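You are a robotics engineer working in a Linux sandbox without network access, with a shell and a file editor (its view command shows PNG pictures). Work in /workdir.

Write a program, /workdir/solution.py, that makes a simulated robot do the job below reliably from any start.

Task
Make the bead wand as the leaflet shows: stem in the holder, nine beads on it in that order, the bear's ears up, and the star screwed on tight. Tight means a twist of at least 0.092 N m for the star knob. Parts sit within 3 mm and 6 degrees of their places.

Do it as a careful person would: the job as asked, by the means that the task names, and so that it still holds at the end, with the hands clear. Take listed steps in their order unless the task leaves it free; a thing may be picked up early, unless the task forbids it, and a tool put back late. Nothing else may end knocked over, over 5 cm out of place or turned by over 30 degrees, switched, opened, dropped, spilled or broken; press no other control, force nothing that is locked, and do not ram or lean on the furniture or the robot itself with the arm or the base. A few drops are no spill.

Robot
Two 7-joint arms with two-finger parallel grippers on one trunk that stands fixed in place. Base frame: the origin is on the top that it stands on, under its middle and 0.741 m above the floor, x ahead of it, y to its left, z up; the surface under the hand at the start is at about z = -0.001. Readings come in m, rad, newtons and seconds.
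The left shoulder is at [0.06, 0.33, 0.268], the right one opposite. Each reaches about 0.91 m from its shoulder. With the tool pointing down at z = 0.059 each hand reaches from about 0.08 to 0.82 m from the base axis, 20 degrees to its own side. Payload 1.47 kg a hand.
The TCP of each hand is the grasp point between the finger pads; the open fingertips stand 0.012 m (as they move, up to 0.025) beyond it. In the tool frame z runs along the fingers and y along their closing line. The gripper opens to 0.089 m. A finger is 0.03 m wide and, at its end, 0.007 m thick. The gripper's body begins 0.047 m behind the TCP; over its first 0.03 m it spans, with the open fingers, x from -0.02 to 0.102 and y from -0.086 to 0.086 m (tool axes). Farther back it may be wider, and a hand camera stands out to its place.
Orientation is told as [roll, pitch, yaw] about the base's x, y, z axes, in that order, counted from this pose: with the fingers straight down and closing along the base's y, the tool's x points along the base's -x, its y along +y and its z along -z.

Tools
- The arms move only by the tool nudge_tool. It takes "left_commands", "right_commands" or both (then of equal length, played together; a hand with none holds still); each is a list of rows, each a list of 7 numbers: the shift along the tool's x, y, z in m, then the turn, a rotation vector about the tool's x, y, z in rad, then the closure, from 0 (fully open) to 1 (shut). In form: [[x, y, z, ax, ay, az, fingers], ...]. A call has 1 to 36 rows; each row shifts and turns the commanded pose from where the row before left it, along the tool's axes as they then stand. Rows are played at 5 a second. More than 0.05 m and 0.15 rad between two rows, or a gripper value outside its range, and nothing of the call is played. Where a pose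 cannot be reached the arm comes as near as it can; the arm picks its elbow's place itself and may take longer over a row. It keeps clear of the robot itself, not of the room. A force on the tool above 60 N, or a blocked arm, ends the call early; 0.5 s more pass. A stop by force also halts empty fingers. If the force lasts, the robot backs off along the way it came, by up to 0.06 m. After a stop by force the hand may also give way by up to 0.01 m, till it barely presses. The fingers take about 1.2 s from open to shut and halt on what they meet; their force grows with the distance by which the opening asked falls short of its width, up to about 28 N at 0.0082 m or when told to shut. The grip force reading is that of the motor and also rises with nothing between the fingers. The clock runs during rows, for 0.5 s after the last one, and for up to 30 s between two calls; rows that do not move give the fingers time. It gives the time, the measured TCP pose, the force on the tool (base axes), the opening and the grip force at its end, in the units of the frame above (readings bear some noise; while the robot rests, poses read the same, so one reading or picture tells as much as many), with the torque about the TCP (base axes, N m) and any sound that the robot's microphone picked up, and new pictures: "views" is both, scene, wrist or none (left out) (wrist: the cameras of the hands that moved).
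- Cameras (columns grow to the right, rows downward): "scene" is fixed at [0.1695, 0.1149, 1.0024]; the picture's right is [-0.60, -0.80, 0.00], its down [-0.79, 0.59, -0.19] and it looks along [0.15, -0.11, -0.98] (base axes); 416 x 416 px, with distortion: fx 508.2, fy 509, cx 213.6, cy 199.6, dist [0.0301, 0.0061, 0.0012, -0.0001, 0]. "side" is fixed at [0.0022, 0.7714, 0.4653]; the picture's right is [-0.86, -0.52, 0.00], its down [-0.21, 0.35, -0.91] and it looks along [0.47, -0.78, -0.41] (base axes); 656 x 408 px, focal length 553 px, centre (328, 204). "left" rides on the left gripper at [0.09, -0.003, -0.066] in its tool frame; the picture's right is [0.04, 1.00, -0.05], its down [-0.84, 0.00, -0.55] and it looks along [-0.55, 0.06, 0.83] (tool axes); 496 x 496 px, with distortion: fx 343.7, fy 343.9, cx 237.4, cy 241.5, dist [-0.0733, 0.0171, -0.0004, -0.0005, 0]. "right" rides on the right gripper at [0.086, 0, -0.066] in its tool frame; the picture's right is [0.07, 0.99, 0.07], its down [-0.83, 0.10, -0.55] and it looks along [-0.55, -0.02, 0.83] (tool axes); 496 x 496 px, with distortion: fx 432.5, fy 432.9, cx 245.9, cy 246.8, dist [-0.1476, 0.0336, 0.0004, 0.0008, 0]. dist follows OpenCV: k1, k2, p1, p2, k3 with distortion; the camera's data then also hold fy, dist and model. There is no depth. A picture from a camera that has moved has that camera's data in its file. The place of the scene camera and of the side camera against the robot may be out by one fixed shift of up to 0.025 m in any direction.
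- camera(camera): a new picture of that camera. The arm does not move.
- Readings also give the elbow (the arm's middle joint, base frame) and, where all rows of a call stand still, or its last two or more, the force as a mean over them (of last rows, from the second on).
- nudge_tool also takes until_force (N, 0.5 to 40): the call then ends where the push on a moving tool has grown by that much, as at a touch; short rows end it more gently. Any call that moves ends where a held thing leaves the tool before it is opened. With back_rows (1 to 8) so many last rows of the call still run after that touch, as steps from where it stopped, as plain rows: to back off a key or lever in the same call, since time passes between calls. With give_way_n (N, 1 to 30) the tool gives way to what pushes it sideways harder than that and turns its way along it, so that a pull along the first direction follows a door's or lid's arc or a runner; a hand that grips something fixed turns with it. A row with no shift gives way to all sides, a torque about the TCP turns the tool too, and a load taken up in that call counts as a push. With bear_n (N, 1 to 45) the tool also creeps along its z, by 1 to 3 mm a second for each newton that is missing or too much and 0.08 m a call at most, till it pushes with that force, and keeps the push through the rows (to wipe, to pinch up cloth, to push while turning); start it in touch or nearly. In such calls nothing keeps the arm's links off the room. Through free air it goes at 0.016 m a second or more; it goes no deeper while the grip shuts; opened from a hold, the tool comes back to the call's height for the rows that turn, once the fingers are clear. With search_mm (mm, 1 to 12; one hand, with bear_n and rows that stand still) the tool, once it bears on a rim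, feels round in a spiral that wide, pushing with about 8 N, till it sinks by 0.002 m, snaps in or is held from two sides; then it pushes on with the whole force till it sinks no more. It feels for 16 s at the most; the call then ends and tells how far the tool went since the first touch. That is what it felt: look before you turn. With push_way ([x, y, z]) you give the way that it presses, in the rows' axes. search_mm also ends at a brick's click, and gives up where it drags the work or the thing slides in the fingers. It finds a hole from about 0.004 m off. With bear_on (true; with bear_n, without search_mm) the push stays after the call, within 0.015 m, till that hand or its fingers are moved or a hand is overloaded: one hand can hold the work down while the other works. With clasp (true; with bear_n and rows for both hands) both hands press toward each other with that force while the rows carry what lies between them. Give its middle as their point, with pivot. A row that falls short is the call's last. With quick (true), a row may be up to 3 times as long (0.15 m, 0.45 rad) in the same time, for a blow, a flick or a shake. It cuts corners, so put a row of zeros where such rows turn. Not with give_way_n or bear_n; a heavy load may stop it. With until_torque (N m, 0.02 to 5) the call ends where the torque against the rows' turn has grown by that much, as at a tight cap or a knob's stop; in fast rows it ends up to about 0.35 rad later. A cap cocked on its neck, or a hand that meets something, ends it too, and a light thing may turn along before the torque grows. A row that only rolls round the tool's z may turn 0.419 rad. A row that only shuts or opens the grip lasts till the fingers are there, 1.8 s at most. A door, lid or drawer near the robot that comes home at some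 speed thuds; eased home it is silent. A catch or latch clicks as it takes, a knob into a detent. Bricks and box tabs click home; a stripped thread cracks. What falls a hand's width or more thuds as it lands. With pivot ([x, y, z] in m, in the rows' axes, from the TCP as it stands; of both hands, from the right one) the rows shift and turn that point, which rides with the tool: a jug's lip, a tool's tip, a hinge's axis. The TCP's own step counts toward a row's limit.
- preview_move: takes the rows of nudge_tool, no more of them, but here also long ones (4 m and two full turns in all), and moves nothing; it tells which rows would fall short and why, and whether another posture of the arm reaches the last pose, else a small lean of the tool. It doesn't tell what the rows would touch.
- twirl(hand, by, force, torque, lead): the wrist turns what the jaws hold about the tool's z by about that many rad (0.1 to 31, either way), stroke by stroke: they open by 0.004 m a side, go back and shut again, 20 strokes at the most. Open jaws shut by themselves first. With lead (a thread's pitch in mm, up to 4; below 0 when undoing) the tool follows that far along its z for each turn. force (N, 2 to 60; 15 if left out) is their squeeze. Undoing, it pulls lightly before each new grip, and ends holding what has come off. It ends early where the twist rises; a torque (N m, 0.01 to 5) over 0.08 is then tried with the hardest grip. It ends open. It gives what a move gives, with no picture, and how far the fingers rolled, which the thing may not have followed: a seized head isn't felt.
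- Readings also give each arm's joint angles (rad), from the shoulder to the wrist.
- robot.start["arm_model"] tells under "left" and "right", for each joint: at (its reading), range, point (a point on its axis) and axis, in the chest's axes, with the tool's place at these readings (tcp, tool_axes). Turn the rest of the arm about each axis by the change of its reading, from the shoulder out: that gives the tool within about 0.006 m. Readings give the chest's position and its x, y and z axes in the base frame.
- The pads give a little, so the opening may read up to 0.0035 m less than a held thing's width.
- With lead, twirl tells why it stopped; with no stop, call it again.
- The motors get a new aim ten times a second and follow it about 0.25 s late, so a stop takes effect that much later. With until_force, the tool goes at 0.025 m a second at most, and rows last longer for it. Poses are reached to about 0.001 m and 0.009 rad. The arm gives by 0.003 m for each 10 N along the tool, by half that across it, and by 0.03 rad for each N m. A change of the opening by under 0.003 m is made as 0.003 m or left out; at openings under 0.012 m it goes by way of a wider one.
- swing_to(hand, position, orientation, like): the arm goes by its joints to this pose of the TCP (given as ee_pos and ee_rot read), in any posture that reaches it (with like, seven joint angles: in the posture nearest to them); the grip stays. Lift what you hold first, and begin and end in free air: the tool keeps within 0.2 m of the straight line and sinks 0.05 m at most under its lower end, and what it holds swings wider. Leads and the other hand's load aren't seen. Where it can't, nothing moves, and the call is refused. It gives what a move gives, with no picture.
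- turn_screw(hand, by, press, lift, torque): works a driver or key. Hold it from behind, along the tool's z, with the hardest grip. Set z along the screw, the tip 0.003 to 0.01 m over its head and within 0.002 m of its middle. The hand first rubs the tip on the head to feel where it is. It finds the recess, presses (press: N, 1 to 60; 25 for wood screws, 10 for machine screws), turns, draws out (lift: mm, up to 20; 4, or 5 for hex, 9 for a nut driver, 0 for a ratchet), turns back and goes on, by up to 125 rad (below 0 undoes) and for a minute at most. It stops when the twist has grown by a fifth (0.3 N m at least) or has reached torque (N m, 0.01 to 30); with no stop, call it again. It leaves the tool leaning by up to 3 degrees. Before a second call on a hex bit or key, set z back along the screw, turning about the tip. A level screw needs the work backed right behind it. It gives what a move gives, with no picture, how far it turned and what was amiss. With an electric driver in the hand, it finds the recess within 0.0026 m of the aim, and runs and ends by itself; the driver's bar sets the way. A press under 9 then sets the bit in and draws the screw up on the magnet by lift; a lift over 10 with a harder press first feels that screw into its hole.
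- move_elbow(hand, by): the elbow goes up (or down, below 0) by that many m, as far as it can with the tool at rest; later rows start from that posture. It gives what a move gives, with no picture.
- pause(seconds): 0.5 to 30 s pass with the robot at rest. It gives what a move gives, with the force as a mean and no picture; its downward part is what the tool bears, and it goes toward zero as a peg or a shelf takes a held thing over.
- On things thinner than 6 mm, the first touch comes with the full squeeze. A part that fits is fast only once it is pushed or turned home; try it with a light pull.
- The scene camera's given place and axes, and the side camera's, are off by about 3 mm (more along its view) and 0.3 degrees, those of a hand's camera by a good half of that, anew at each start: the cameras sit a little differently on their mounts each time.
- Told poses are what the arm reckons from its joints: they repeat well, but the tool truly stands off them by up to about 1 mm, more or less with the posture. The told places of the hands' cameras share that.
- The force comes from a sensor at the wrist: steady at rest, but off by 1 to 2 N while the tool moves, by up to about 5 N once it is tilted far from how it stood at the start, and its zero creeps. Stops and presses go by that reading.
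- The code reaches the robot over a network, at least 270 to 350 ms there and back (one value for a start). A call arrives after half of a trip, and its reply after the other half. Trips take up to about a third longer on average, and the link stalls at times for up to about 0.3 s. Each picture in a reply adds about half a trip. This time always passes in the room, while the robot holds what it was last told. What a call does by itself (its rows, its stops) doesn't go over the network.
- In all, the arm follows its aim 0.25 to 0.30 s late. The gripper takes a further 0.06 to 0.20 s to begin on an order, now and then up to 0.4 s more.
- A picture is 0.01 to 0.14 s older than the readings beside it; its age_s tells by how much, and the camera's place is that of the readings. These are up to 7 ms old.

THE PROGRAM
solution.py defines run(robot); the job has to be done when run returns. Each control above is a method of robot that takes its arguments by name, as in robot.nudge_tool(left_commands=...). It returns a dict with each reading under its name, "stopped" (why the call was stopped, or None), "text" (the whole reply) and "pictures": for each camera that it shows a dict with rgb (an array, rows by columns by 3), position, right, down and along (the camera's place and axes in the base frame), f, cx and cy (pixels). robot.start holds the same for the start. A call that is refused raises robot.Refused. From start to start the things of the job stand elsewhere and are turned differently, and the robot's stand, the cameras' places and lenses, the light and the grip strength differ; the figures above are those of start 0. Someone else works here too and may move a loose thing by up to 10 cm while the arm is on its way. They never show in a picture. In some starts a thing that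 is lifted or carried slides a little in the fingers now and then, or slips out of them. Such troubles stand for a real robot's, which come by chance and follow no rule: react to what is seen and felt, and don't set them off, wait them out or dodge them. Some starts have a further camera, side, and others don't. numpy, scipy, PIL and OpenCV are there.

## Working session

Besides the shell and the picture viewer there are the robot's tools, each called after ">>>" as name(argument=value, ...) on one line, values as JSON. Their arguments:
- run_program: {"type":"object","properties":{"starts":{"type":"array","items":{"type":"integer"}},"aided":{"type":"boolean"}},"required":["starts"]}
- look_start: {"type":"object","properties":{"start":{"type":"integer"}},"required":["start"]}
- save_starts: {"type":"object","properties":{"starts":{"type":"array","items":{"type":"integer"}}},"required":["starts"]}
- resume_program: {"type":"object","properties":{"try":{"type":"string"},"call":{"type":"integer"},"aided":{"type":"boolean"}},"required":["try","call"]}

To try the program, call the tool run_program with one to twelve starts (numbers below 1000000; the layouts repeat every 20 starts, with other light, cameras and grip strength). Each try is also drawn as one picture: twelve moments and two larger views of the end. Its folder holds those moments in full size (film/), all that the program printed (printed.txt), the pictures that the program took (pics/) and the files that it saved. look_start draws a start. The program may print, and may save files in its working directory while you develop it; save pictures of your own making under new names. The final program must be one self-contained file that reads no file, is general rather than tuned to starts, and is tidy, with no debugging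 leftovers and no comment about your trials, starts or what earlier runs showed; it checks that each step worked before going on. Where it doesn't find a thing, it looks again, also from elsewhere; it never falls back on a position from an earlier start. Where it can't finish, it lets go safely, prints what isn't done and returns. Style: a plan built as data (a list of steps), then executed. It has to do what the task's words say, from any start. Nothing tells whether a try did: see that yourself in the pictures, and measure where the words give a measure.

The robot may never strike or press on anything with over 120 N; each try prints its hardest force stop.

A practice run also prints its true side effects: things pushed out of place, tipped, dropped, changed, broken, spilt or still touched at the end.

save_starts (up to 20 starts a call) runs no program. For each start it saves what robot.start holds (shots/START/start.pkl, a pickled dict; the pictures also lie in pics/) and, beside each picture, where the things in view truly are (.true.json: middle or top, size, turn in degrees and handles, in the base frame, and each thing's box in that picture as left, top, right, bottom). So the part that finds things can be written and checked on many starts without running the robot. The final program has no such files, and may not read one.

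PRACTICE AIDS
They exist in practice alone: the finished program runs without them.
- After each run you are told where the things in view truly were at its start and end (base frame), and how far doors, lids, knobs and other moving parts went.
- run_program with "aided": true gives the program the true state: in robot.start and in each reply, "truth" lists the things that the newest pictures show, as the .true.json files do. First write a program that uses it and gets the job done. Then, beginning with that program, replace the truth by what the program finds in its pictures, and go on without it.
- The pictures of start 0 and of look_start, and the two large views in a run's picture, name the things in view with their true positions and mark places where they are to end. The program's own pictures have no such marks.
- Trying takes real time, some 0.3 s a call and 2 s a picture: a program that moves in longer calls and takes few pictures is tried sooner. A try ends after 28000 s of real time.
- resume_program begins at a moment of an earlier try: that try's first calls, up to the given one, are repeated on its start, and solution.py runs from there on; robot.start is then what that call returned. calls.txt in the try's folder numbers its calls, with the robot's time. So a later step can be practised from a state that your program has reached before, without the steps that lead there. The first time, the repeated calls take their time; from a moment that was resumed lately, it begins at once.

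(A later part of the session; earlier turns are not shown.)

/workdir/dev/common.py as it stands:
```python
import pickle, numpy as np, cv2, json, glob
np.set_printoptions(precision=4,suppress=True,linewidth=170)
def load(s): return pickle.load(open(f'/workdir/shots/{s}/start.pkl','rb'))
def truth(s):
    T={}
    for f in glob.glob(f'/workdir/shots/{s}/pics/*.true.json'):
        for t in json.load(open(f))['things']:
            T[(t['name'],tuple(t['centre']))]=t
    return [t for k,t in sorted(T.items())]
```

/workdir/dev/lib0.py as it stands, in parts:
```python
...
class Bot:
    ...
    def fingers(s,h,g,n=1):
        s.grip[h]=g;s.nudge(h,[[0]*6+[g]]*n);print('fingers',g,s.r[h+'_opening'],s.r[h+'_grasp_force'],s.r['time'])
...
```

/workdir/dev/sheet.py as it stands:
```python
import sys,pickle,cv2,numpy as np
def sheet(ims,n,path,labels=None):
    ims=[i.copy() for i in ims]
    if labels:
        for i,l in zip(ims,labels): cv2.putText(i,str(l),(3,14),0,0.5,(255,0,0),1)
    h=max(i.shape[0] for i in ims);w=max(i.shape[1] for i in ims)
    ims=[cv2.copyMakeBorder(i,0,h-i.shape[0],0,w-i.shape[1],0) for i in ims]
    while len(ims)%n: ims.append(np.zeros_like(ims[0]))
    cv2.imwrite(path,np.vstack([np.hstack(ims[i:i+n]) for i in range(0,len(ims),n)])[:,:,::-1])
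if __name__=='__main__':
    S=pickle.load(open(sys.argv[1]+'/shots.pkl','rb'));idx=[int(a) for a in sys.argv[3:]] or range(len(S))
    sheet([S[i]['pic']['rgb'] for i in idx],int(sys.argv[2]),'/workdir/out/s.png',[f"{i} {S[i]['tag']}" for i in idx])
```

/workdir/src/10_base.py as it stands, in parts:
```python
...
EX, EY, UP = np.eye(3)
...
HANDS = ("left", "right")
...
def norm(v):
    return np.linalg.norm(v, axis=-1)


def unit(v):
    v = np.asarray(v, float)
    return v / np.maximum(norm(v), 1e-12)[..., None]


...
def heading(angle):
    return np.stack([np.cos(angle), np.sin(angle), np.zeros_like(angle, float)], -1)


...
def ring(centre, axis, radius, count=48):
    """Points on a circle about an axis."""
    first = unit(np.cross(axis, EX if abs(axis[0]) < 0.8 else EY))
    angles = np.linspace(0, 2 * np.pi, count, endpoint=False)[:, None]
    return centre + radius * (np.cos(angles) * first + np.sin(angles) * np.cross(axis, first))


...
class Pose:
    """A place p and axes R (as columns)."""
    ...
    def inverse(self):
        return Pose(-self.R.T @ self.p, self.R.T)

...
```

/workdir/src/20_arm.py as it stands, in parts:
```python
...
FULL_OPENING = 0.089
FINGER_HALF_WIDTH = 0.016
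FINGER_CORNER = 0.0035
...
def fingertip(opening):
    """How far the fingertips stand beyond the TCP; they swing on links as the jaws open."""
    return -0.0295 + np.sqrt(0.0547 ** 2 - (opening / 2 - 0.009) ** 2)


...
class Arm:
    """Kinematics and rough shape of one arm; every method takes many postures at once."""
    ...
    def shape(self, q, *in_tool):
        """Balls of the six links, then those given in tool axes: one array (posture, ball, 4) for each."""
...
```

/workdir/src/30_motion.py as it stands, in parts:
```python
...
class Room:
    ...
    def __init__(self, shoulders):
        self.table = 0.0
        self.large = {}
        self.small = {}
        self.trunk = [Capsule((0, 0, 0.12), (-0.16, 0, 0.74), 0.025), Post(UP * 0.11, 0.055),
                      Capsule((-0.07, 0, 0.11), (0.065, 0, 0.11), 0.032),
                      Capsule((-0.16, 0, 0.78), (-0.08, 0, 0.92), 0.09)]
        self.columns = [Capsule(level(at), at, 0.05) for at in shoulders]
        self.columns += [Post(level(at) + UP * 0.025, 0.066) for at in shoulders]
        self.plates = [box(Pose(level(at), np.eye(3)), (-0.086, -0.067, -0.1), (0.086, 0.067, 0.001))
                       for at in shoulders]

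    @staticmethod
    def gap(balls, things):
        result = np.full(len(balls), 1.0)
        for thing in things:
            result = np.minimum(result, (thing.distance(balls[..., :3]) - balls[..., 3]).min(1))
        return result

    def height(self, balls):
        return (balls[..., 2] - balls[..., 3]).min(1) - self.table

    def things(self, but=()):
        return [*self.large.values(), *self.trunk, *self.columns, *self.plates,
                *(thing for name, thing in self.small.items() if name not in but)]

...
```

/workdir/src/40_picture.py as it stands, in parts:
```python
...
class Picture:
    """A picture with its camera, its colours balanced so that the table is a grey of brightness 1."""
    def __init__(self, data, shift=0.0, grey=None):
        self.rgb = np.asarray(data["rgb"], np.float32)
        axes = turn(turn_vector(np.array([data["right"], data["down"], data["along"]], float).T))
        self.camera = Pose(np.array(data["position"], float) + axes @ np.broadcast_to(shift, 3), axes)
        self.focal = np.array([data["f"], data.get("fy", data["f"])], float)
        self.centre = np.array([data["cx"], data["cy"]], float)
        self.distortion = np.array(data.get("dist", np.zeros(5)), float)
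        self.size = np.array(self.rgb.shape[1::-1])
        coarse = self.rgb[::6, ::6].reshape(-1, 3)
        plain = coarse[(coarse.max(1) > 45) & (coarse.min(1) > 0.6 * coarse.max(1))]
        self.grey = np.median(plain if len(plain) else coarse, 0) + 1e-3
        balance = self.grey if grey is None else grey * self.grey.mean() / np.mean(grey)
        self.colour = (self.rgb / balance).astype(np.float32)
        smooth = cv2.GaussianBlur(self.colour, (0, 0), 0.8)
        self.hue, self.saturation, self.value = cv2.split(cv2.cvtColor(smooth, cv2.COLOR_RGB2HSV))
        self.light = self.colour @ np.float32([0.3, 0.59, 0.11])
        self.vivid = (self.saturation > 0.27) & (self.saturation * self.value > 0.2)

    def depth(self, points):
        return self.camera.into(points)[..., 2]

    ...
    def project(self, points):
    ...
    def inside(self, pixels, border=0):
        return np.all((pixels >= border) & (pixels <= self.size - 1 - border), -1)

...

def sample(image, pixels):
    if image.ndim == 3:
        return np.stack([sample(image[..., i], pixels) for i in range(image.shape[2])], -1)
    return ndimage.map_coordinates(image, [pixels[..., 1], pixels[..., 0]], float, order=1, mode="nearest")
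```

>>> run_program(starts=[5,10,17,18], aided=true)

```text
start 5: the program ran to its end; ended at 28 s after 14 calls; force stops 0; side effects: none; picture: runs/005_start5/film.png
truly, at the start (base frame, m): wand stem middle [0.396, 0.19, 0.01], turned 1.0 degrees; white ring bead middle [0.237, -0.076, -0.002], turned -81.0 degrees; purple round bead middle [0.246, 0.065, 0.0], turned -63.0 degrees; yellow cube bead middle [0.055, -0.132, 0.0], turned 102.0 degrees; pink round bead middle [0.432, 0.079, 0.0], turned 150.0 degrees; bear head bead middle [0.44, 0.178, 0.003], turned -77.0 degrees; green round bead middle [0.278, 0.193, 0.0], turned -89.0 degrees; blue cube bead middle [0.157, -0.012, 0.0], turned -118.0 degrees; pink round bead middle [0.398, -0.284, 0.0], turned 35.0 degrees; white ring bead middle [0.215, -0.356, -0.002], turned -81.0 degrees; star knob middle [0.357, -0.17, -0.001], turned -153.0 degrees; wand leaflet middle [0.55, 0.025, 0.116], turned -94.0 degrees; red cube bead middle [0.311, 0.224, 0.0], turned -135.0 degrees; orange round bead middle [0.216, -0.171, 0.0], turned -139.0 degrees; white lidded tub middle [0.643, 0.414, 0.022], turned -92.0 degrees; pink lidded tub middle [0.642, 0.509, 0.022], turned -92.0 degrees
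truly, at the end (base frame, m): wand stem middle [0.396, 0.19, 0.01], turned 1.0 degrees; white ring bead middle [0.237, -0.076, -0.002], turned -81.0 degrees; purple round bead middle [0.246, 0.065, 0.0], turned -63.0 degrees; yellow cube bead middle [0.055, -0.132, 0.0], turned 102.0 degrees; pink round bead middle [0.432, 0.079, 0.0], turned 150.0 degrees; bear head bead middle [0.44, 0.178, 0.003], turned -77.0 degrees; green round bead middle [0.278, 0.193, 0.0], turned -89.0 degrees; blue cube bead middle [0.157, -0.012, 0.0], turned -118.0 degrees; pink round bead middle [0.398, -0.284, 0.0], turned 35.0 degrees; white ring bead middle [0.215, -0.356, -0.002], turned -81.0 degrees; star knob middle [0.357, -0.17, -0.001], turned -153.0 degrees; red cube bead middle [0.311, 0.224, 0.0], turned -135.0 degrees; orange round bead middle [0.216, -0.171, 0.0], turned -139.0 degrees; wand leaflet middle [0.55, 0.025, 0.116], turned -94.0 degrees; white lidded tub middle [0.643, 0.414, 0.022], turned -92.0 degrees; pink lidded tub middle [0.642, 0.509, 0.022], turned -92.0 degrees
right (0.3, -0.32, 0) (np.float64(0.5), 0.4) 1.6321837382671092 [-0.2288 -0.3772  0.3063  2.2271 -0.0637  1.6357  2.6859] 0.14258955399999995
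left (0.33, 0.25, 0) (np.float64(0.5), 0.4) 1.3144498034096839 [ 1.237  -0.5759 -0.9878  2.144  -0.1632  1.6092 -2.2301] 0.10996764200000009
left (0.33, 0, 0) (np.float64(1.0), 0.4) 1.3495153803054636 [ 1.3063 -0.3324 -0.6572  2.206   0.2144  1.169  -1.5507] 0.11158178099999994
left (0.15, 0.1, 0) (np.float64(0.0), 0.4) 1.1293271969599639 [ 1.3428 -0.5885 -0.4597  2.3677  0.0807  1.5415 -2.1724] 0.10730912100000001
left (0.3, 0.35, 0) (np.float64(0.0), 0.4) 1.1700445933275498 [ 1.2317 -0.6702 -0.9989  2.1299 -0.3876  1.8036 -2.7036] 0.10872344099999998
right (0.15, -0.1, 0) (np.float64(1.5), 0.4) 1.4812141299468815 [ 0.1933 -0.5389  0.8429  2.1915  0.1698  1.6727  2.5216] 0.10942903199999998
right (0.35, -0.12, 0) (np.float64(-0.5), 0.4) 1.520281754323386 [-0.0247 -0.2339  0.3041  2.1172  0.3415  1.5498 -2.4399] 0.10380874200000001

start 10: the program ran to its end; ended at 27 s after 14 calls; force stops 0; side effects: none; picture: runs/005_start10/film.png
truly, at the start (base frame, m): wand stem middle [0.435, 0.193, 0.017], turned 148.0 degrees; white ring bead middle [0.35, -0.092, 0.004], turned -1.0 degrees; purple round bead middle [0.366, -0.165, 0.007], turned 6.0 degrees; yellow cube bead middle [0.28, 0.228, 0.007], turned 170.0 degrees; pink round bead middle [0.273, -0.263, 0.007], turned 119.0 degrees; bear head bead middle [0.466, 0.143, 0.009], turned -46.0 degrees; green round bead middle [0.237, -0.072, 0.007], turned -93.0 degrees; blue cube bead middle [0.439, 0.011, 0.007], turned -62.0 degrees; pink round bead middle [0.337, 0.169, 0.007], turned -65.0 degrees; white ring bead middle [0.337, -0.318, 0.004], turned 139.0 degrees; star knob middle [0.404, -0.014, 0.005], turned 24.0 degrees; orange round bead middle [0.262, -0.171, 0.007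], turned -62.0 degrees; wand leaflet middle [0.603, 0.013, 0.124], turned -94.0 degrees; red cube bead middle [0.344, 0.219, 0.007], turned -74.0 degrees
truly, at the end (base frame, m): wand stem middle [0.435, 0.193, 0.017], turned 148.0 degrees; white ring bead middle [0.35, -0.092, 0.004], turned -1.0 degrees; purple round bead middle [0.366, -0.165, 0.007], turned 6.0 degrees; yellow cube bead middle [0.28, 0.228, 0.007], turned 170.0 degrees; pink round bead middle [0.273, -0.263, 0.007], turned 119.0 degrees; bear head bead middle [0.466, 0.143, 0.009], turned -46.0 degrees; green round bead middle [0.237, -0.072, 0.007], turned -93.0 degrees; blue cube bead middle [0.439, 0.011, 0.007], turned -62.0 degrees; pink round bead middle [0.337, 0.169, 0.007], turned -65.0 degrees; white ring bead middle [0.337, -0.318, 0.004], turned 139.0 degrees; star knob middle [0.404, -0.014, 0.005], turned 24.0 degrees; orange round bead middle [0.262, -0.171, 0.007], turned -62.0 degrees; red cube bead middle [0.344, 0.219, 0.007], turned -74.0 degrees; wand leaflet middle [0.603, 0.013, 0.124], turned -94.0 degrees; white lidded tub middle [0.681, 0.418, 0.03], turned -71.0 degrees
right (0.3, -0.32, 0) (np.float64(1.0), 0.4) 1.675160825795927 [ 0.0571 -0.4896  0.3463  2.3063 -0.0812  1.6199  2.4899] 0.13720823499999996
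left (0.33, 0.25, 0) (np.float64(0.0), 0.2) 1.284683876701144 [ 0.7141 -0.527  -0.3246  2.3085 -0.0753  1.5192 -2.685 ] 0.11713949400000001
left (0.33, 0, 0) (np.float64(0.0), 0.2) 1.4123532928669786 [ 0.9152 -0.0193 -0.0775  1.8772  0.1485  1.42   -2.336 ] 0.12420943699999998
left (0.15, 0.1, 0) (np.float64(0.0), 0.4) 1.1745801477410611 [ 0.8954 -0.4354 -0.0773  2.3021  0.259   1.5512 -2.3532] 0.11487535399999993
left (0.3, 0.35, 0) (np.float64(0.5), 0.4) 1.273837508039572 [ 0.6272 -0.3855 -0.7032  2.1522 -0.0558  1.6462 -2.63  ] 0.12074885899999999
right (0.15, -0.1, 0) (np.float64(0.0), 0.4) 1.3903749737246316 [ 0.2408 -0.4551  0.463   2.2571  0.4294  1.6353 -2.5578] 0.13017987899999994
right (0.35, -0.12, 0) (np.float64(0.0), 0.2) 1.2982588450924246 [ 0.1908 -0.2223  0.3747  2.0599  0.1858  1.4634 -2.6279] 0.12450564700000011

start 17: the program ran to its end; ended at 23 s after 15 calls; force stops 0; side effects: none; picture: runs/005_start17/film.png
truly, at the start (base frame, m): wand stem middle [0.377, 0.053, 0.014], turned -10.0 degrees; white ring bead middle [0.343, 0.184, 0.0], turned -159.0 degrees; purple round bead middle [0.148, -0.132, 0.003], turned 9.0 degrees; yellow cube bead middle [0.241, 0.04, 0.003], turned 168.0 degrees; pink round bead middle [0.286, 0.225, 0.003], turned -174.0 degrees; bear head bead middle [0.254, -0.006, 0.006], turned 97.0 degrees; green round bead middle [0.268, -0.323, 0.003], turned -175.0 degrees; blue cube bead middle [0.307, 0.016, 0.003], turned -13.0 degrees; pink round bead middle [0.181, -0.079, 0.003], turned -160.0 degrees; white ring bead middle [0.322, -0.207, 0.0], turned 121.0 degrees; star knob middle [0.209, -0.441, 0.001], turned 16.0 degrees; wand leaflet middle [0.525, -0.045, 0.124],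 turned -102.0 degrees; yellow lidded tub middle [0.451, -0.614, 0.024], turned -112.0 degrees; red cube bead middle [0.288, 0.099, 0.003], turned -117.0 degrees; white lidded tub middle [0.659, 0.23, 0.024], turned -101.0 degrees; pink lidded tub middle [0.669, 0.323, 0.024], turned -96.0 degrees
truly, at the end (base frame, m): wand stem middle [0.377, 0.053, 0.014], turned -10.0 degrees; white ring bead middle [0.343, 0.184, 0.0], turned -159.0 degrees; purple round bead middle [0.148, -0.132, 0.003], turned 9.0 degrees; yellow cube bead middle [0.241, 0.04, 0.003], turned 168.0 degrees; pink round bead middle [0.286, 0.225, 0.003], turned -174.0 degrees; bear head bead middle [0.254, -0.006, 0.006], turned 97.0 degrees; green round bead middle [0.268, -0.323, 0.003], turned -175.0 degrees; blue cube bead middle [0.307, 0.016, 0.003], turned -13.0 degrees; pink round bead middle [0.181, -0.079, 0.003], turned -160.0 degrees; white ring bead middle [0.322, -0.207, 0.0], turned 121.0 degrees; star knob middle [0.209, -0.441, 0.001], turned 16.0 degrees; wand leaflet middle [0.525, -0.045, 0.124], turned -102.0 degrees; red cube bead middle [0.288, 0.099, 0.003], turned -117.0 degrees; orange round bead middle [0.135, -0.284, 0.003], turned -130.0 degrees; pink lidded tub middle [0.669, 0.323, 0.024], turned -96.0 degrees; white lidded tub middle [0.659, 0.23, 0.024], turned -101.0 degrees
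right (0.3, -0.32, 0) (np.float64(0.5), 0.4) 1.2489903757451961 [-0.9715 -0.6951  0.9256  2.1997  0.2682  1.7216  2.3798] 0.12539461799999996
left (0.33, 0.25, 0) (np.float64(1.0), 0.4) 1.430655235228948 [ 0.1589 -0.3889 -0.2034  2.2475  0.253   1.5072 -2.2083] 0.26341404200000007
left (0.33, 0, 0) (np.float64(1.0), 0.4) 1.3500024478305663 [ 0.4034 -0.1778  0.1501  2.0976  0.4494  1.26   -1.7388] 0.11509009399999992
left (0.15, 0.1, 0) (np.float64(0.0), 0.4) 1.1482723690237888 [ 0.4874 -0.4761  0.2643  2.2917  0.3755  1.6267 -2.4757] 0.10683103100000013
left (0.3, 0.35, 0) (np.float64(0.5), 0.4) 1.298702694174623 [ 0.3999 -0.3622 -0.5061  2.1597 -0.0012  1.6653 -2.6881] 0.10858700100000007
right (0.15, -0.1, 0) (np.float64(0.0), 0.4) 1.4611284405332352 [-0.0182 -0.6293  0.6266  2.3068  0.5285  1.7431 -2.7027] 0.10802293200000013
right (0.35, -0.12, 0) (np.float64(0.0), 0.2) 1.331375525510171 [ 0.1944 -0.3033  0.3482  2.1415  0.2019  1.4646 -2.662 ] 0.11047210299999999

start 18: the program ran to its end; ended at 29 s after 14 calls; force stops 0; side effects: none; picture: runs/005_start18/film.png
truly, at the start (base frame, m): wand stem middle [0.371, 0.039, 0.01], turned -9.0 degrees; white ring bead middle [0.28, -0.229, -0.003], turned 161.0 degrees; purple round bead middle [0.146, -0.102, -0.001], turned 75.0 degrees; yellow cube bead middle [0.161, -0.388, -0.001], turned -34.0 degrees; pink round bead middle [0.171, -0.189, -0.001], turned -125.0 degrees; bear head bead middle [0.085, -0.159, 0.002], turned 7.0 degrees; green round bead middle [0.312, 0.03, -0.001], turned 24.0 degrees; blue cube bead middle [0.209, 0.237, -0.001], turned -51.0 degrees; pink round bead middle [0.374, 0.222, -0.001], turned 79.0 degrees; white ring bead middle [0.316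, -0.147, -0.003], turned -167.0 degrees; star knob middle [0.315, -0.094, -0.002], turned -152.0 degrees; wand leaflet middle [0.512, -0.096, 0.13], turned -98.0 degrees; red cube bead middle [0.287, 0.077, -0.001], turned -75.0 degrees; yellow lidded tub middle [0.483, -0.611, 0.022], turned -75.0 degrees; white lidded tub middle [0.639, 0.233, 0.022], turned -100.0 degrees; orange round bead middle [0.142, -0.307, -0.001], turned -149.0 degrees
truly, at the end (base frame, m): wand stem middle [0.371, 0.039, 0.01], turned -9.0 degrees; white ring bead middle [0.28, -0.229, -0.003], turned 161.0 degrees; purple round bead middle [0.146, -0.102, -0.001], turned 75.0 degrees; yellow cube bead middle [0.161, -0.388, -0.001], turned -34.0 degrees; pink round bead middle [0.171, -0.189, -0.001], turned -125.0 degrees; bear head bead middle [0.085, -0.159, 0.002], turned 7.0 degrees; green round bead middle [0.312, 0.03, -0.001], turned 24.0 degrees; blue cube bead middle [0.209, 0.237, -0.001], turned -51.0 degrees; pink round bead middle [0.374, 0.222, -0.001], turned 79.0 degrees; white ring bead middle [0.316, -0.147, -0.003], turned -167.0 degrees; star knob middle [0.315, -0.094, -0.002], turned -152.0 degrees; wand leaflet middle [0.512, -0.096, 0.13], turned -98.0 degrees; red cube bead middle [0.287, 0.077, -0.001], turned -75.0 degrees; white lidded tub middle [0.639, 0.233, 0.022], turned -100.0 degrees; pink lidded tub middle [0.659, 0.329, 0.022], turned -114.0 degrees; orange round bead middle [0.142, -0.307, -0.001], turned -149.0 degrees
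right (0.3, -0.32, 0) (np.float64(1.0), 0.4) 1.8362674236045373 [ 0.0718 -0.4572  0.3438  2.2882 -0.0861  1.6114  2.5101] 0.13865068199999997
left (0.33, 0.25, 0) (np.float64(0.5), 0.4) 1.1948667362931567 [ 0.8514 -0.3596 -0.6491  2.1674  0.059   1.5591 -2.3848] 0.11440977399999996
left (0.33, 0, 0) (np.float64(0.5), 0.4) 1.2711984155301808 [ 1.026   0.0367 -0.387   1.8656  0.3792  1.4286 -2.093 ] 0.11890417600000003
left (0.15, 0.1, 0) (np.float64(0.0), 0.4) 1.2182931519940752 [ 1.0853 -0.5025 -0.178   2.3586  0.2347  1.5222 -2.2422] 0.11561324399999995
left (0.3, 0.35, 0) (np.float64(0.5), 0.4) 1.273264077761832 [ 0.7978 -0.556  -0.7785  2.2297 -0.1379  1.6579 -2.467 ] 0.12595883800000007
right (0.15, -0.1, 0) (np.float64(0.0), 0.4) 1.4013395954416867 [ 0.1364 -0.4572  0.5335  2.2462  0.4441  1.6454 -2.6017] 0.12121509600000002
right (0.35, -0.12, 0) (np.float64(0.0), 0.2) 1.310193896949496 [ 0.0308 -0.215   0.5074  2.04    0.2037  1.4684 -2.6615] 0.1115991129999998
```

```bash
cd /workdir/dev; cat >> common.py <<'E'
from sheet import sheet
def src():
    return ''.join(open(f).read() for f in sorted(glob.glob('/workdir/src/*.py')))
def runlog(name):
    d=glob.glob(f'/workdir/runs/{name}')[0];return pickle.load(open(d+'/log.pkl','rb'))
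def pics(L): return [(e,c,p) for e in L['log'] for c,p in e['reply'].get('pictures',{}).items()]
E
python3 - <<'E'
from common import *
ims=[]
for n,idx in [('005_start5',[0,1,2]),('005_start17',[2,5,6]),('005_start18',[0,5])]:
    P=pics(runlog(n));ims+=[cv2.resize(P[i][2]['rgb'],(400,400),interpolation=3) for i in idx]
sheet(ims,4,'../out/s.png')
exec(src())
ims=[]
for s,c in [(1,'side'),(0,'side'),(18,'side'),(24,'side'),(31,'side'),(37,'side')][:3]:
    l=[u for u in truth(s) if 'leaf' in u['name']][0];a=np.radians(l['yaw']);w,d,h=l['size'];r=heading(a);f=heading(a+np.pi/2)
    o=np.array(l['centre'])-f*d/2-UP*h/2
    V,U=np.meshgrid(np.arange(.85,-.05,-.002),np.arange(-.55,.55,.002),indexing='ij')
    pic=Picture(load(s)['pictures'][c])
    ims.append(sample(pic.rgb,pic.project(o+w*(U[...,None]*r+V[...,None]*(f*np.cos(1.047)+UP*np.sin(1.047))))).astype(np.uint8))
    for u in np.arange(-.5,.51,.1):
        for v in np.arange(0,.81,.1):cv2.circle(ims[-1],(round((u+.55)/.002),round((.85-v)/.002)),2,(255,0,0),-1)
sheet(ims,3,'../out/z.png')
E
```

```text
(no output)
```

View /workdir/out/s.png

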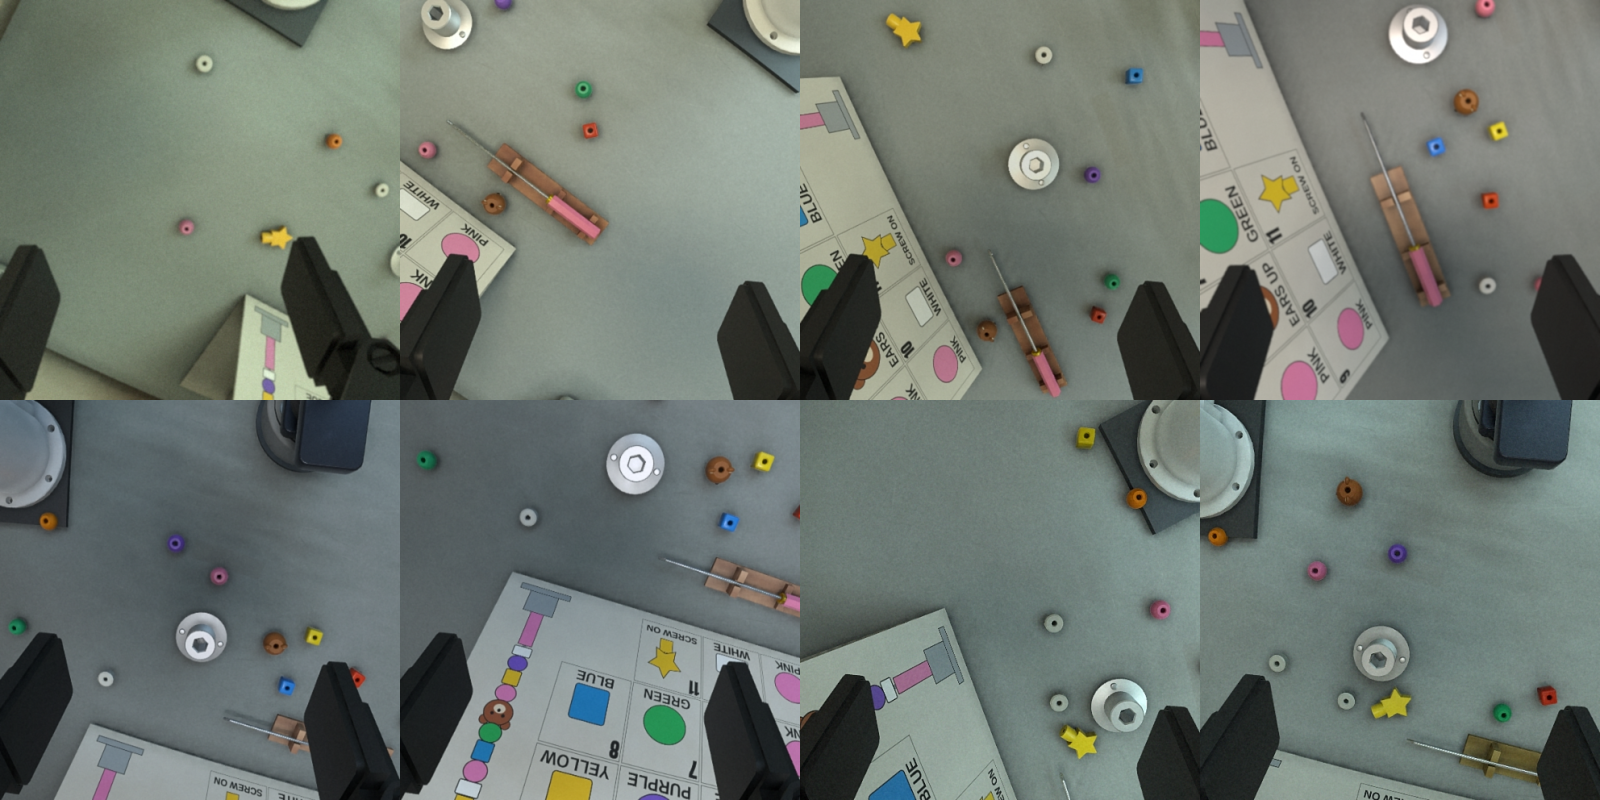

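View /workdir/out/z.png

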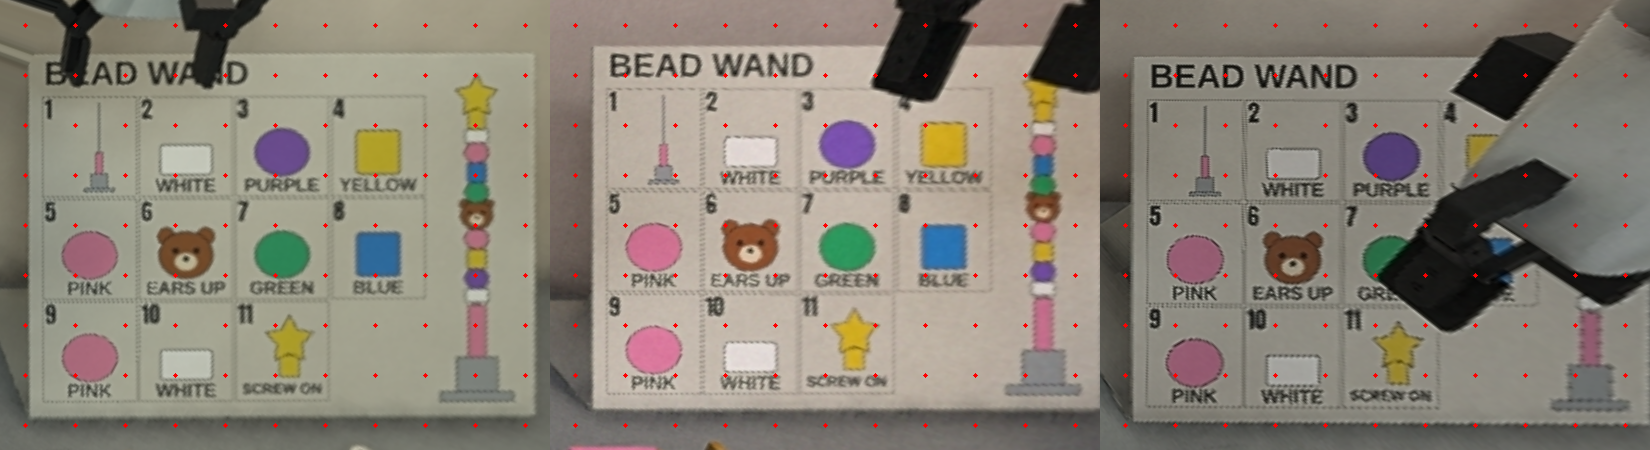

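```bash
cd /workdir; python3 - <<'E'
s=open('src/30_motion.py').read()
a=s.index("        self.plates = ");b=s.index("    @staticmethod\n    def gap")
s=s[:a]+"\n"+s[b:]
s=s.replace(" *self.columns, *self.plates,"," *self.columns,")
open('src/30_motion.py','w').write(s)
s=open('src/40_picture.py').read()
s=s.replace("""self.saturation * self.value > 0.2)
""","""self.saturation * self.value > 0.2)
        self.hidden = np.zeros(self.light.shape, np.uint8)
""")
s=s.replace('''def sample(image''','''    def tint(self, hue):
        """How strongly each pixel has this hue, whether lit or in shade."""
        pure = cv2.cvtColor(np.float32([[[hue % 360, 1, 1]]]), cv2.COLOR_HSV2RGB)[0, 0]
        chroma = self.colour - self.colour.mean(2, keepdims=True)
        along = chroma @ unit(pure - pure.mean())
        across = np.sqrt(np.maximum((chroma ** 2).sum(2) - along ** 2, 0))
        return 2 * np.maximum(along - 0.6 * across, 0) / (self.colour.mean(2) + 0.6)

    def hide(self, points, grow=0):
        """Marks the hull of these points as a part of the picture that is not to be read."""
        hull = cv2.convexHull(np.round(self.project(points)).astype(np.int32))
        cv2.fillConvexPoly(self.hidden, hull, 1)
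        cv2.polylines(self.hidden, [hull], True, 1, 1 + 2 * grow)

    def hide_balls(self, balls):
        for ball in balls[self.depth(balls[:, :3]) > balls[:, 3]]:
            self.hide(ring(ball[:3], unit(ball[:3] - self.camera.p), ball[3], 12))

    def clear(self, pixels, border=2):
        return self.inside(pixels, border) & (sample(self.hidden, pixels) == 0)


def sample(image''').replace("within)\n\n\n    def tint(","within)\n\n    def tint(")
s=s.replace("    return ndimage.map_coordinates(image, [pixels[..., 1], pixels[..., 0]], float, order=1, mode=\"nearest\")","""    values = ndimage.map_coordinates(image, pixels.reshape(-1, 2).T[::-1], float, order=1, mode="nearest")
    return values.reshape(pixels.shape[:-1])""")
s+='''def outline(picture, frame, parts):
    """Points on the outline of a thing made of convex parts, in its own axes, and the normals there."""
    spots = [picture.project(frame.out(part)).astype(np.float32) for part in parts]
    hulls = [cv2.convexHull(pixels, returnPoints=False)[:, 0] for pixels in spots]
    points, normals = [], []
    for index, (part, pixels, hull) in enumerate(zip(parts, spots, hulls)):
        sides = pixels[np.roll(hull, -1)] - pixels[hull]
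        run = np.r_[0, np.cumsum(norm(sides) + 1e-6)]
        marks = np.linspace(0, run[-1], int(np.clip(run[-1] / 2, 12, 200)), endpoint=False)
        side = np.searchsorted(run, marks, "right") - 1
        share = ((marks - run[side]) / np.diff(run)[side])[:, None]
        on = part[hull[side]] * (1 - share) + part[np.roll(hull, -1)[side]] * share
        seen = picture.project(frame.out(on))
        kept = picture.clear(seen)
        for other in set(range(len(parts))) - {index}:
            kept &= [cv2.pointPolygonTest(spots[other][hulls[other]], tuple(at), True) < -0.5 for at in seen]
        points.append(on[kept])
        normals.append(unit(sides[side][kept][:, ::-1] * (1, -1)))
    return np.vstack(points), np.vstack(normals)


def fit_outlines(views, place, guess, leeway, reaches=(6, 4, 2.5, 2), contrast=0.04):
    """Moves a thing until its outlines lie on the edges seen.

    Each view is a picture, an image that falls off outward across the outline, and the parts that make
    that outline. place(values) is the thing's frame. Gives the values, and the share of the outlines found.
    """
    guess, leeway = np.array(guess, float), np.array(leeway, float)
    change, found = np.zeros(len(guess)), 0.0
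    for reach in reaches:
        steps, edges = np.arange(-reach - 1, reach + 1.01, 0.5), []
        frame = place(guess + change * leeway)
        for picture, image, parts in views:
            points, normals = outline(picture, frame, parts)
            pixels = picture.project(frame.out(points))
            profile = sample(image, pixels[:, None] + steps[:, None] * normals[:, None])
            fall = np.maximum(profile[:, :-4] - profile[:, 4:], 0) / 2
            peak = np.argmax(fall * (1 - 0.3 * (steps[2:-2] / reach) ** 2), 1)
            crest = fall ** 3 * (np.abs(np.arange(fall.shape[1]) - peak[:, None]) <= 3) + 1e-12
            offset = crest @ steps[2:-2] / crest.sum(1)
            weight = np.minimum(fall[np.arange(len(peak)), peak] / contrast, 1) ** 2
            edges.append((picture, points, normals, (pixels * normals).sum(1) + offset, weight))
        weights = np.concatenate([edge[-1] for edge in edges])
        if len(weights) < 10:
            return guess, 0.0

        def misses(change):
            frame = place(guess + change * leeway)
            return np.concatenate([(picture.project(frame.out(points)) * normals).sum(1) - goal
                                   for picture, points, normals, goal, _ in edges])

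        change = optimize.least_squares(lambda change: np.r_[misses(change) * weights, np.tile(change / 4, 16)],
                                        change, loss="cauchy", f_scale=reach / 4, max_nfev=20).x
        found = np.mean((np.abs(misses(change)) < 1.2) & (weights > 0.3))
    return guess + change * leeway, found


def slab(corners, low, high):
    """A prism over corners (x, y) from one z to another."""
    return np.array([(x, y, z) for x, y in corners for z in (low, high)])


def finger_parts(opening):
    """Pad, blade and back of both fingers, in tool axes."""
    half, tip = opening / 2, fingertip(opening)
    arc = np.linspace(0, np.pi / 2, 4)
    parts = []
    for side in (-1, 1):
        for width, end, corner, inner, outer in ((0.0145, tip - 0.0015, 0.003, 0, 0.002),
                                                 (FINGER_HALF_WIDTH, tip, FINGER_CORNER, 0.002, 0.007),
                                                 (0.009, tip - 0.006, 0.006, 0.007, 0.0125)):
            rounded = np.column_stack([width - corner + corner * np.cos(arc), end - corner + corner * np.sin(arc)])
            edge = np.vstack([rounded, (width, tip - 0.04)])
            parts.append(slab([*edge, *edge * (-1, 1)], side * (half + inner), side * (half + outer))[:, [0, 2, 1]])
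    return parts


def camera_shift(pictures, mount):
    """How far a hand's camera truly sits from its given place, in its own axes, from the open fingers."""
    picture = Picture(pictures[0])
    picture.camera = mount
    bright = np.mean([np.sqrt(Picture(data).light) for data in pictures], 0)
    tip = fingertip(FULL_OPENING)
    picture.hide(slab(itertools.product((-0.03, 0.03), (-0.1, 0.1)), tip - 0.05, tip - 0.045))
    moved, found = fit_outlines([(picture, -bright, finger_parts(FULL_OPENING))], lambda p: Pose(p, np.eye(3)),
                                np.zeros(3), [0.002] * 3, (12, 8, 5, 3, 2, 2))
    return -moved @ mount.R, found


'''
open('src/40_picture.py','w').write(s)
E
cd dev; cat >> common.py <<'E'
def draw(picture,curves,centre=None,r=248,size=400,gamma=1):
    if centre is None: centre=picture.size/2
    k=size/(2*r);M=np.array([[k,0,size/2-k*centre[0]],[0,k,size/2-k*centre[1]]])
    im=cv2.warpAffine((255*(picture.rgb/255)**gamma).astype(np.uint8),M,(size,size),flags=cv2.INTER_CUBIC)
    for c in curves:
        for p in np.reshape(c,(-1,2)):
            q=M@[*p,1]
            if np.abs(q).max()<5000: cv2.circle(im,(int(round(q[0])),int(round(q[1]))),0 if len(c)>8 else 2,(0,255,255),-1)
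    return im
E
cat > cal.py <<'E'
from common import *
exec(src())
out=[];ims=[]
for s in range(40):
    d=load(s)
    for h in HANDS:
        a=Arm(d['arm_model'][h],Pose(np.array(d['chest position']),np.eye(3)));data=d['pictures'][h];P=Picture(data);mount=a.tool.inverse()@P.camera
        sh,f=camera_shift([data],mount);out.append([*(mount.R@sh*1e3),f])
        if s<2:
            P.camera=mount;fr=Pose(-mount.R@sh,np.eye(3));px=P.project(fr.out(outline(P,fr,finger_parts(.089))[0]))
            for y in (-1,1): ims.append(draw(P,[px],P.project([0,y*.047,.005]),60,380,.6))
out=np.array(out);print(out.mean(0),np.median(out,0),out.std(0),np.abs(out).max(0),out[:,3].min());sheet(ims,4,'../out/s.png')
E
python3 cal.py
```

```text
[-0.3146  0.0785 -0.5798  0.7913] [-0.5188  0.0187 -0.4202  0.7828] [1.423  1.0988 1.9325 0.0568] [3.8287 3.0024 6.3018 0.9611] 0.6785714285714286
```

View /workdir/out/s.png

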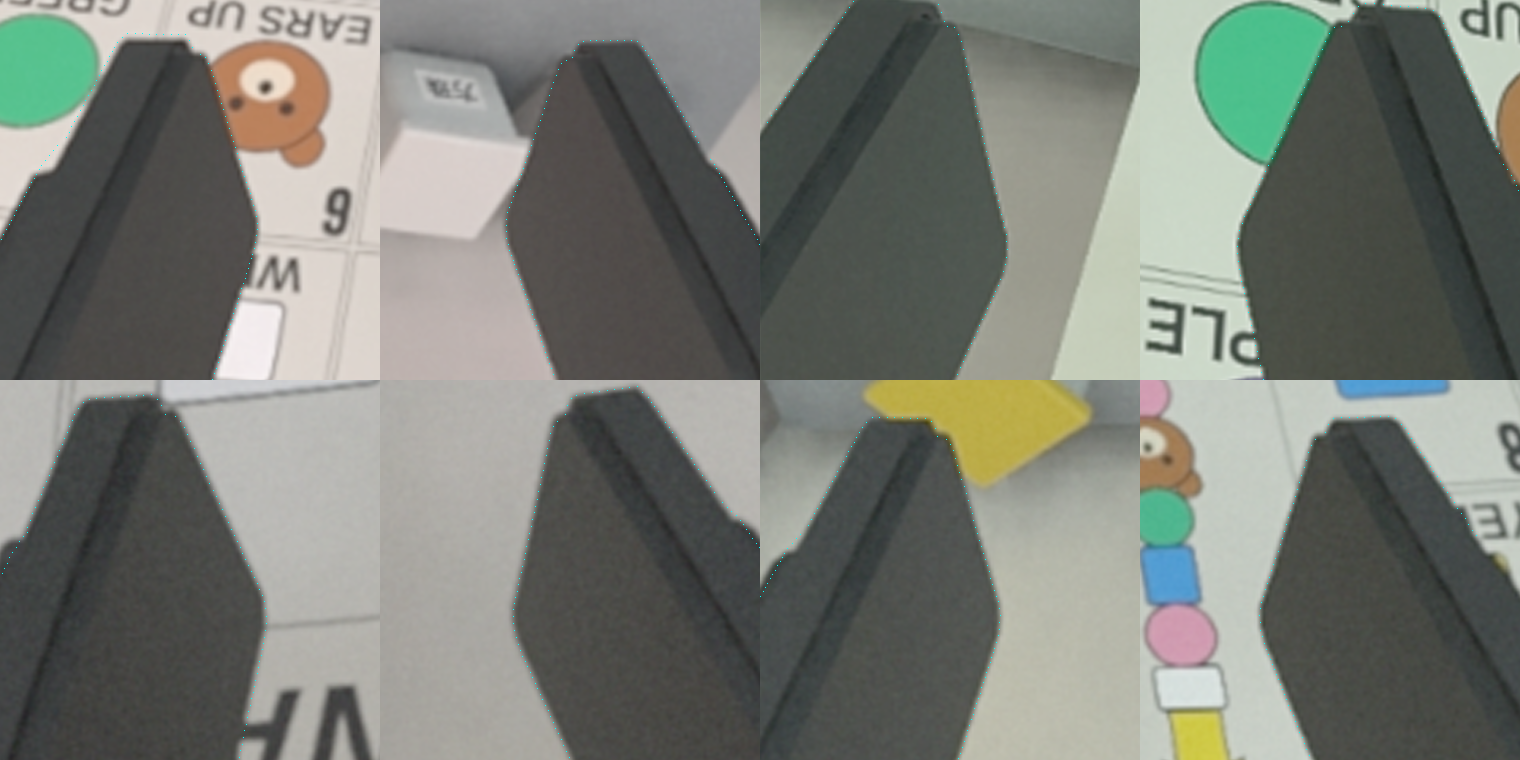

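```bash
cd /workdir/dev; cat > cal2.py <<'E'
from common import *
S=src().replace("        found = np.mean(","        globals()['RES']=np.mean(np.log1p((misses(change)*weights/.5)**2))/np.mean(weights)\n        found = np.mean(");exec(S)
def mk(v):
    v=np.array(v)/1e3
    def finger_parts(opening):
        half, tip = opening / 2, fingertip(opening)
        arc = np.linspace(0, np.pi / 2, 4);parts=[]
        for side in (-1, 1):
            for width, end, corner, inner, outer in ((v[0], tip - v[1], v[2], 0, v[3]),(v[4], tip, v[5], v[3], v[6]),(v[7], tip - v[8], .006, v[6], v[9])):
                rounded = np.column_stack([width - corner + corner * np.cos(arc), end - corner + corner * np.sin(arc)])
                edge = np.vstack([rounded, (width, tip - 0.04)])
                parts.append(slab([*edge, *edge * (-1, 1)], side * (half + inner), side * (half + outer))[:, [0, 2, 1]])
        return parts
    return finger_parts
D=[]
for s in range(40):
    d=load(s)
    for h in HANDS:
        a=Arm(d['arm_model'][h],Pose(np.array(d['chest position']),np.eye(3)));data=d['pictures'][h];P=Picture(data);P.camera=a.tool.inverse()@P.camera
        tip=fingertip(.089);P.hide(slab(itertools.product((-0.03, 0.016), (-0.1, 0.1)), tip - 0.05, tip - 0.03))
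        D.append([P,-np.sqrt(P.light),np.zeros(3)])
def ev(v,idx,re=(2,2)):
    R=[]
    for i in idx:
        P,im,g=D[i];m,f=fit_outlines([(P,im,mk(v)(.089))],lambda p:Pose(p,np.eye(3)),g,[.004]*3,re);R.append([*m*1e3,f,RES]);D[i][2]=m
    return np.array(R)
v=np.array([14.5,1.5,3,2,16,3.5,7,9,6,12.5]);ev(v,range(80),(12,8,5,3,2))
best=ev(v,range(12))[:,4].mean();print(best)
for st in (.6,.3,.3,.15):
    for i in range(10):
        for sg in (1,-1):
            w=v.copy();w[i]+=sg*st;c=ev(w,range(12))[:,4].mean()
            if c<best:best,v=c,w;break
    print(best,v)
R=ev(v,range(80),(3,2,2));print(R.mean(0),np.median(R,0),R.std(0),R[:,3].min())
E
time python3 cal2.py
```

```text
0.6999101841225346
0.473319780329097 [14.5  1.5  2.4  2.  15.4  3.5  7.   9.   6.  12.5]
0.4228454612747596 [14.5  1.2  2.7  2.  15.1  3.2  7.   9.   6.3 12.5]
0.3902377431894375 [14.8  1.2  3.   2.  15.1  3.2  7.   9.   6.6 12.5]
0.3732504401387635 [14.95  1.2   3.15  2.   15.1   3.35  7.    9.    6.75 12.5 ]
[ 1.0621 -0.0696  0.3331  0.9245  0.4312] [ 1.2564 -0.0144  0.1978  0.9286  0.4037] [1.3987 1.0974 1.9403 0.0244 0.125 ] 0.8306010928961749
real	0m39.343s
user	0m38.856s
sys	0m0.783s
```

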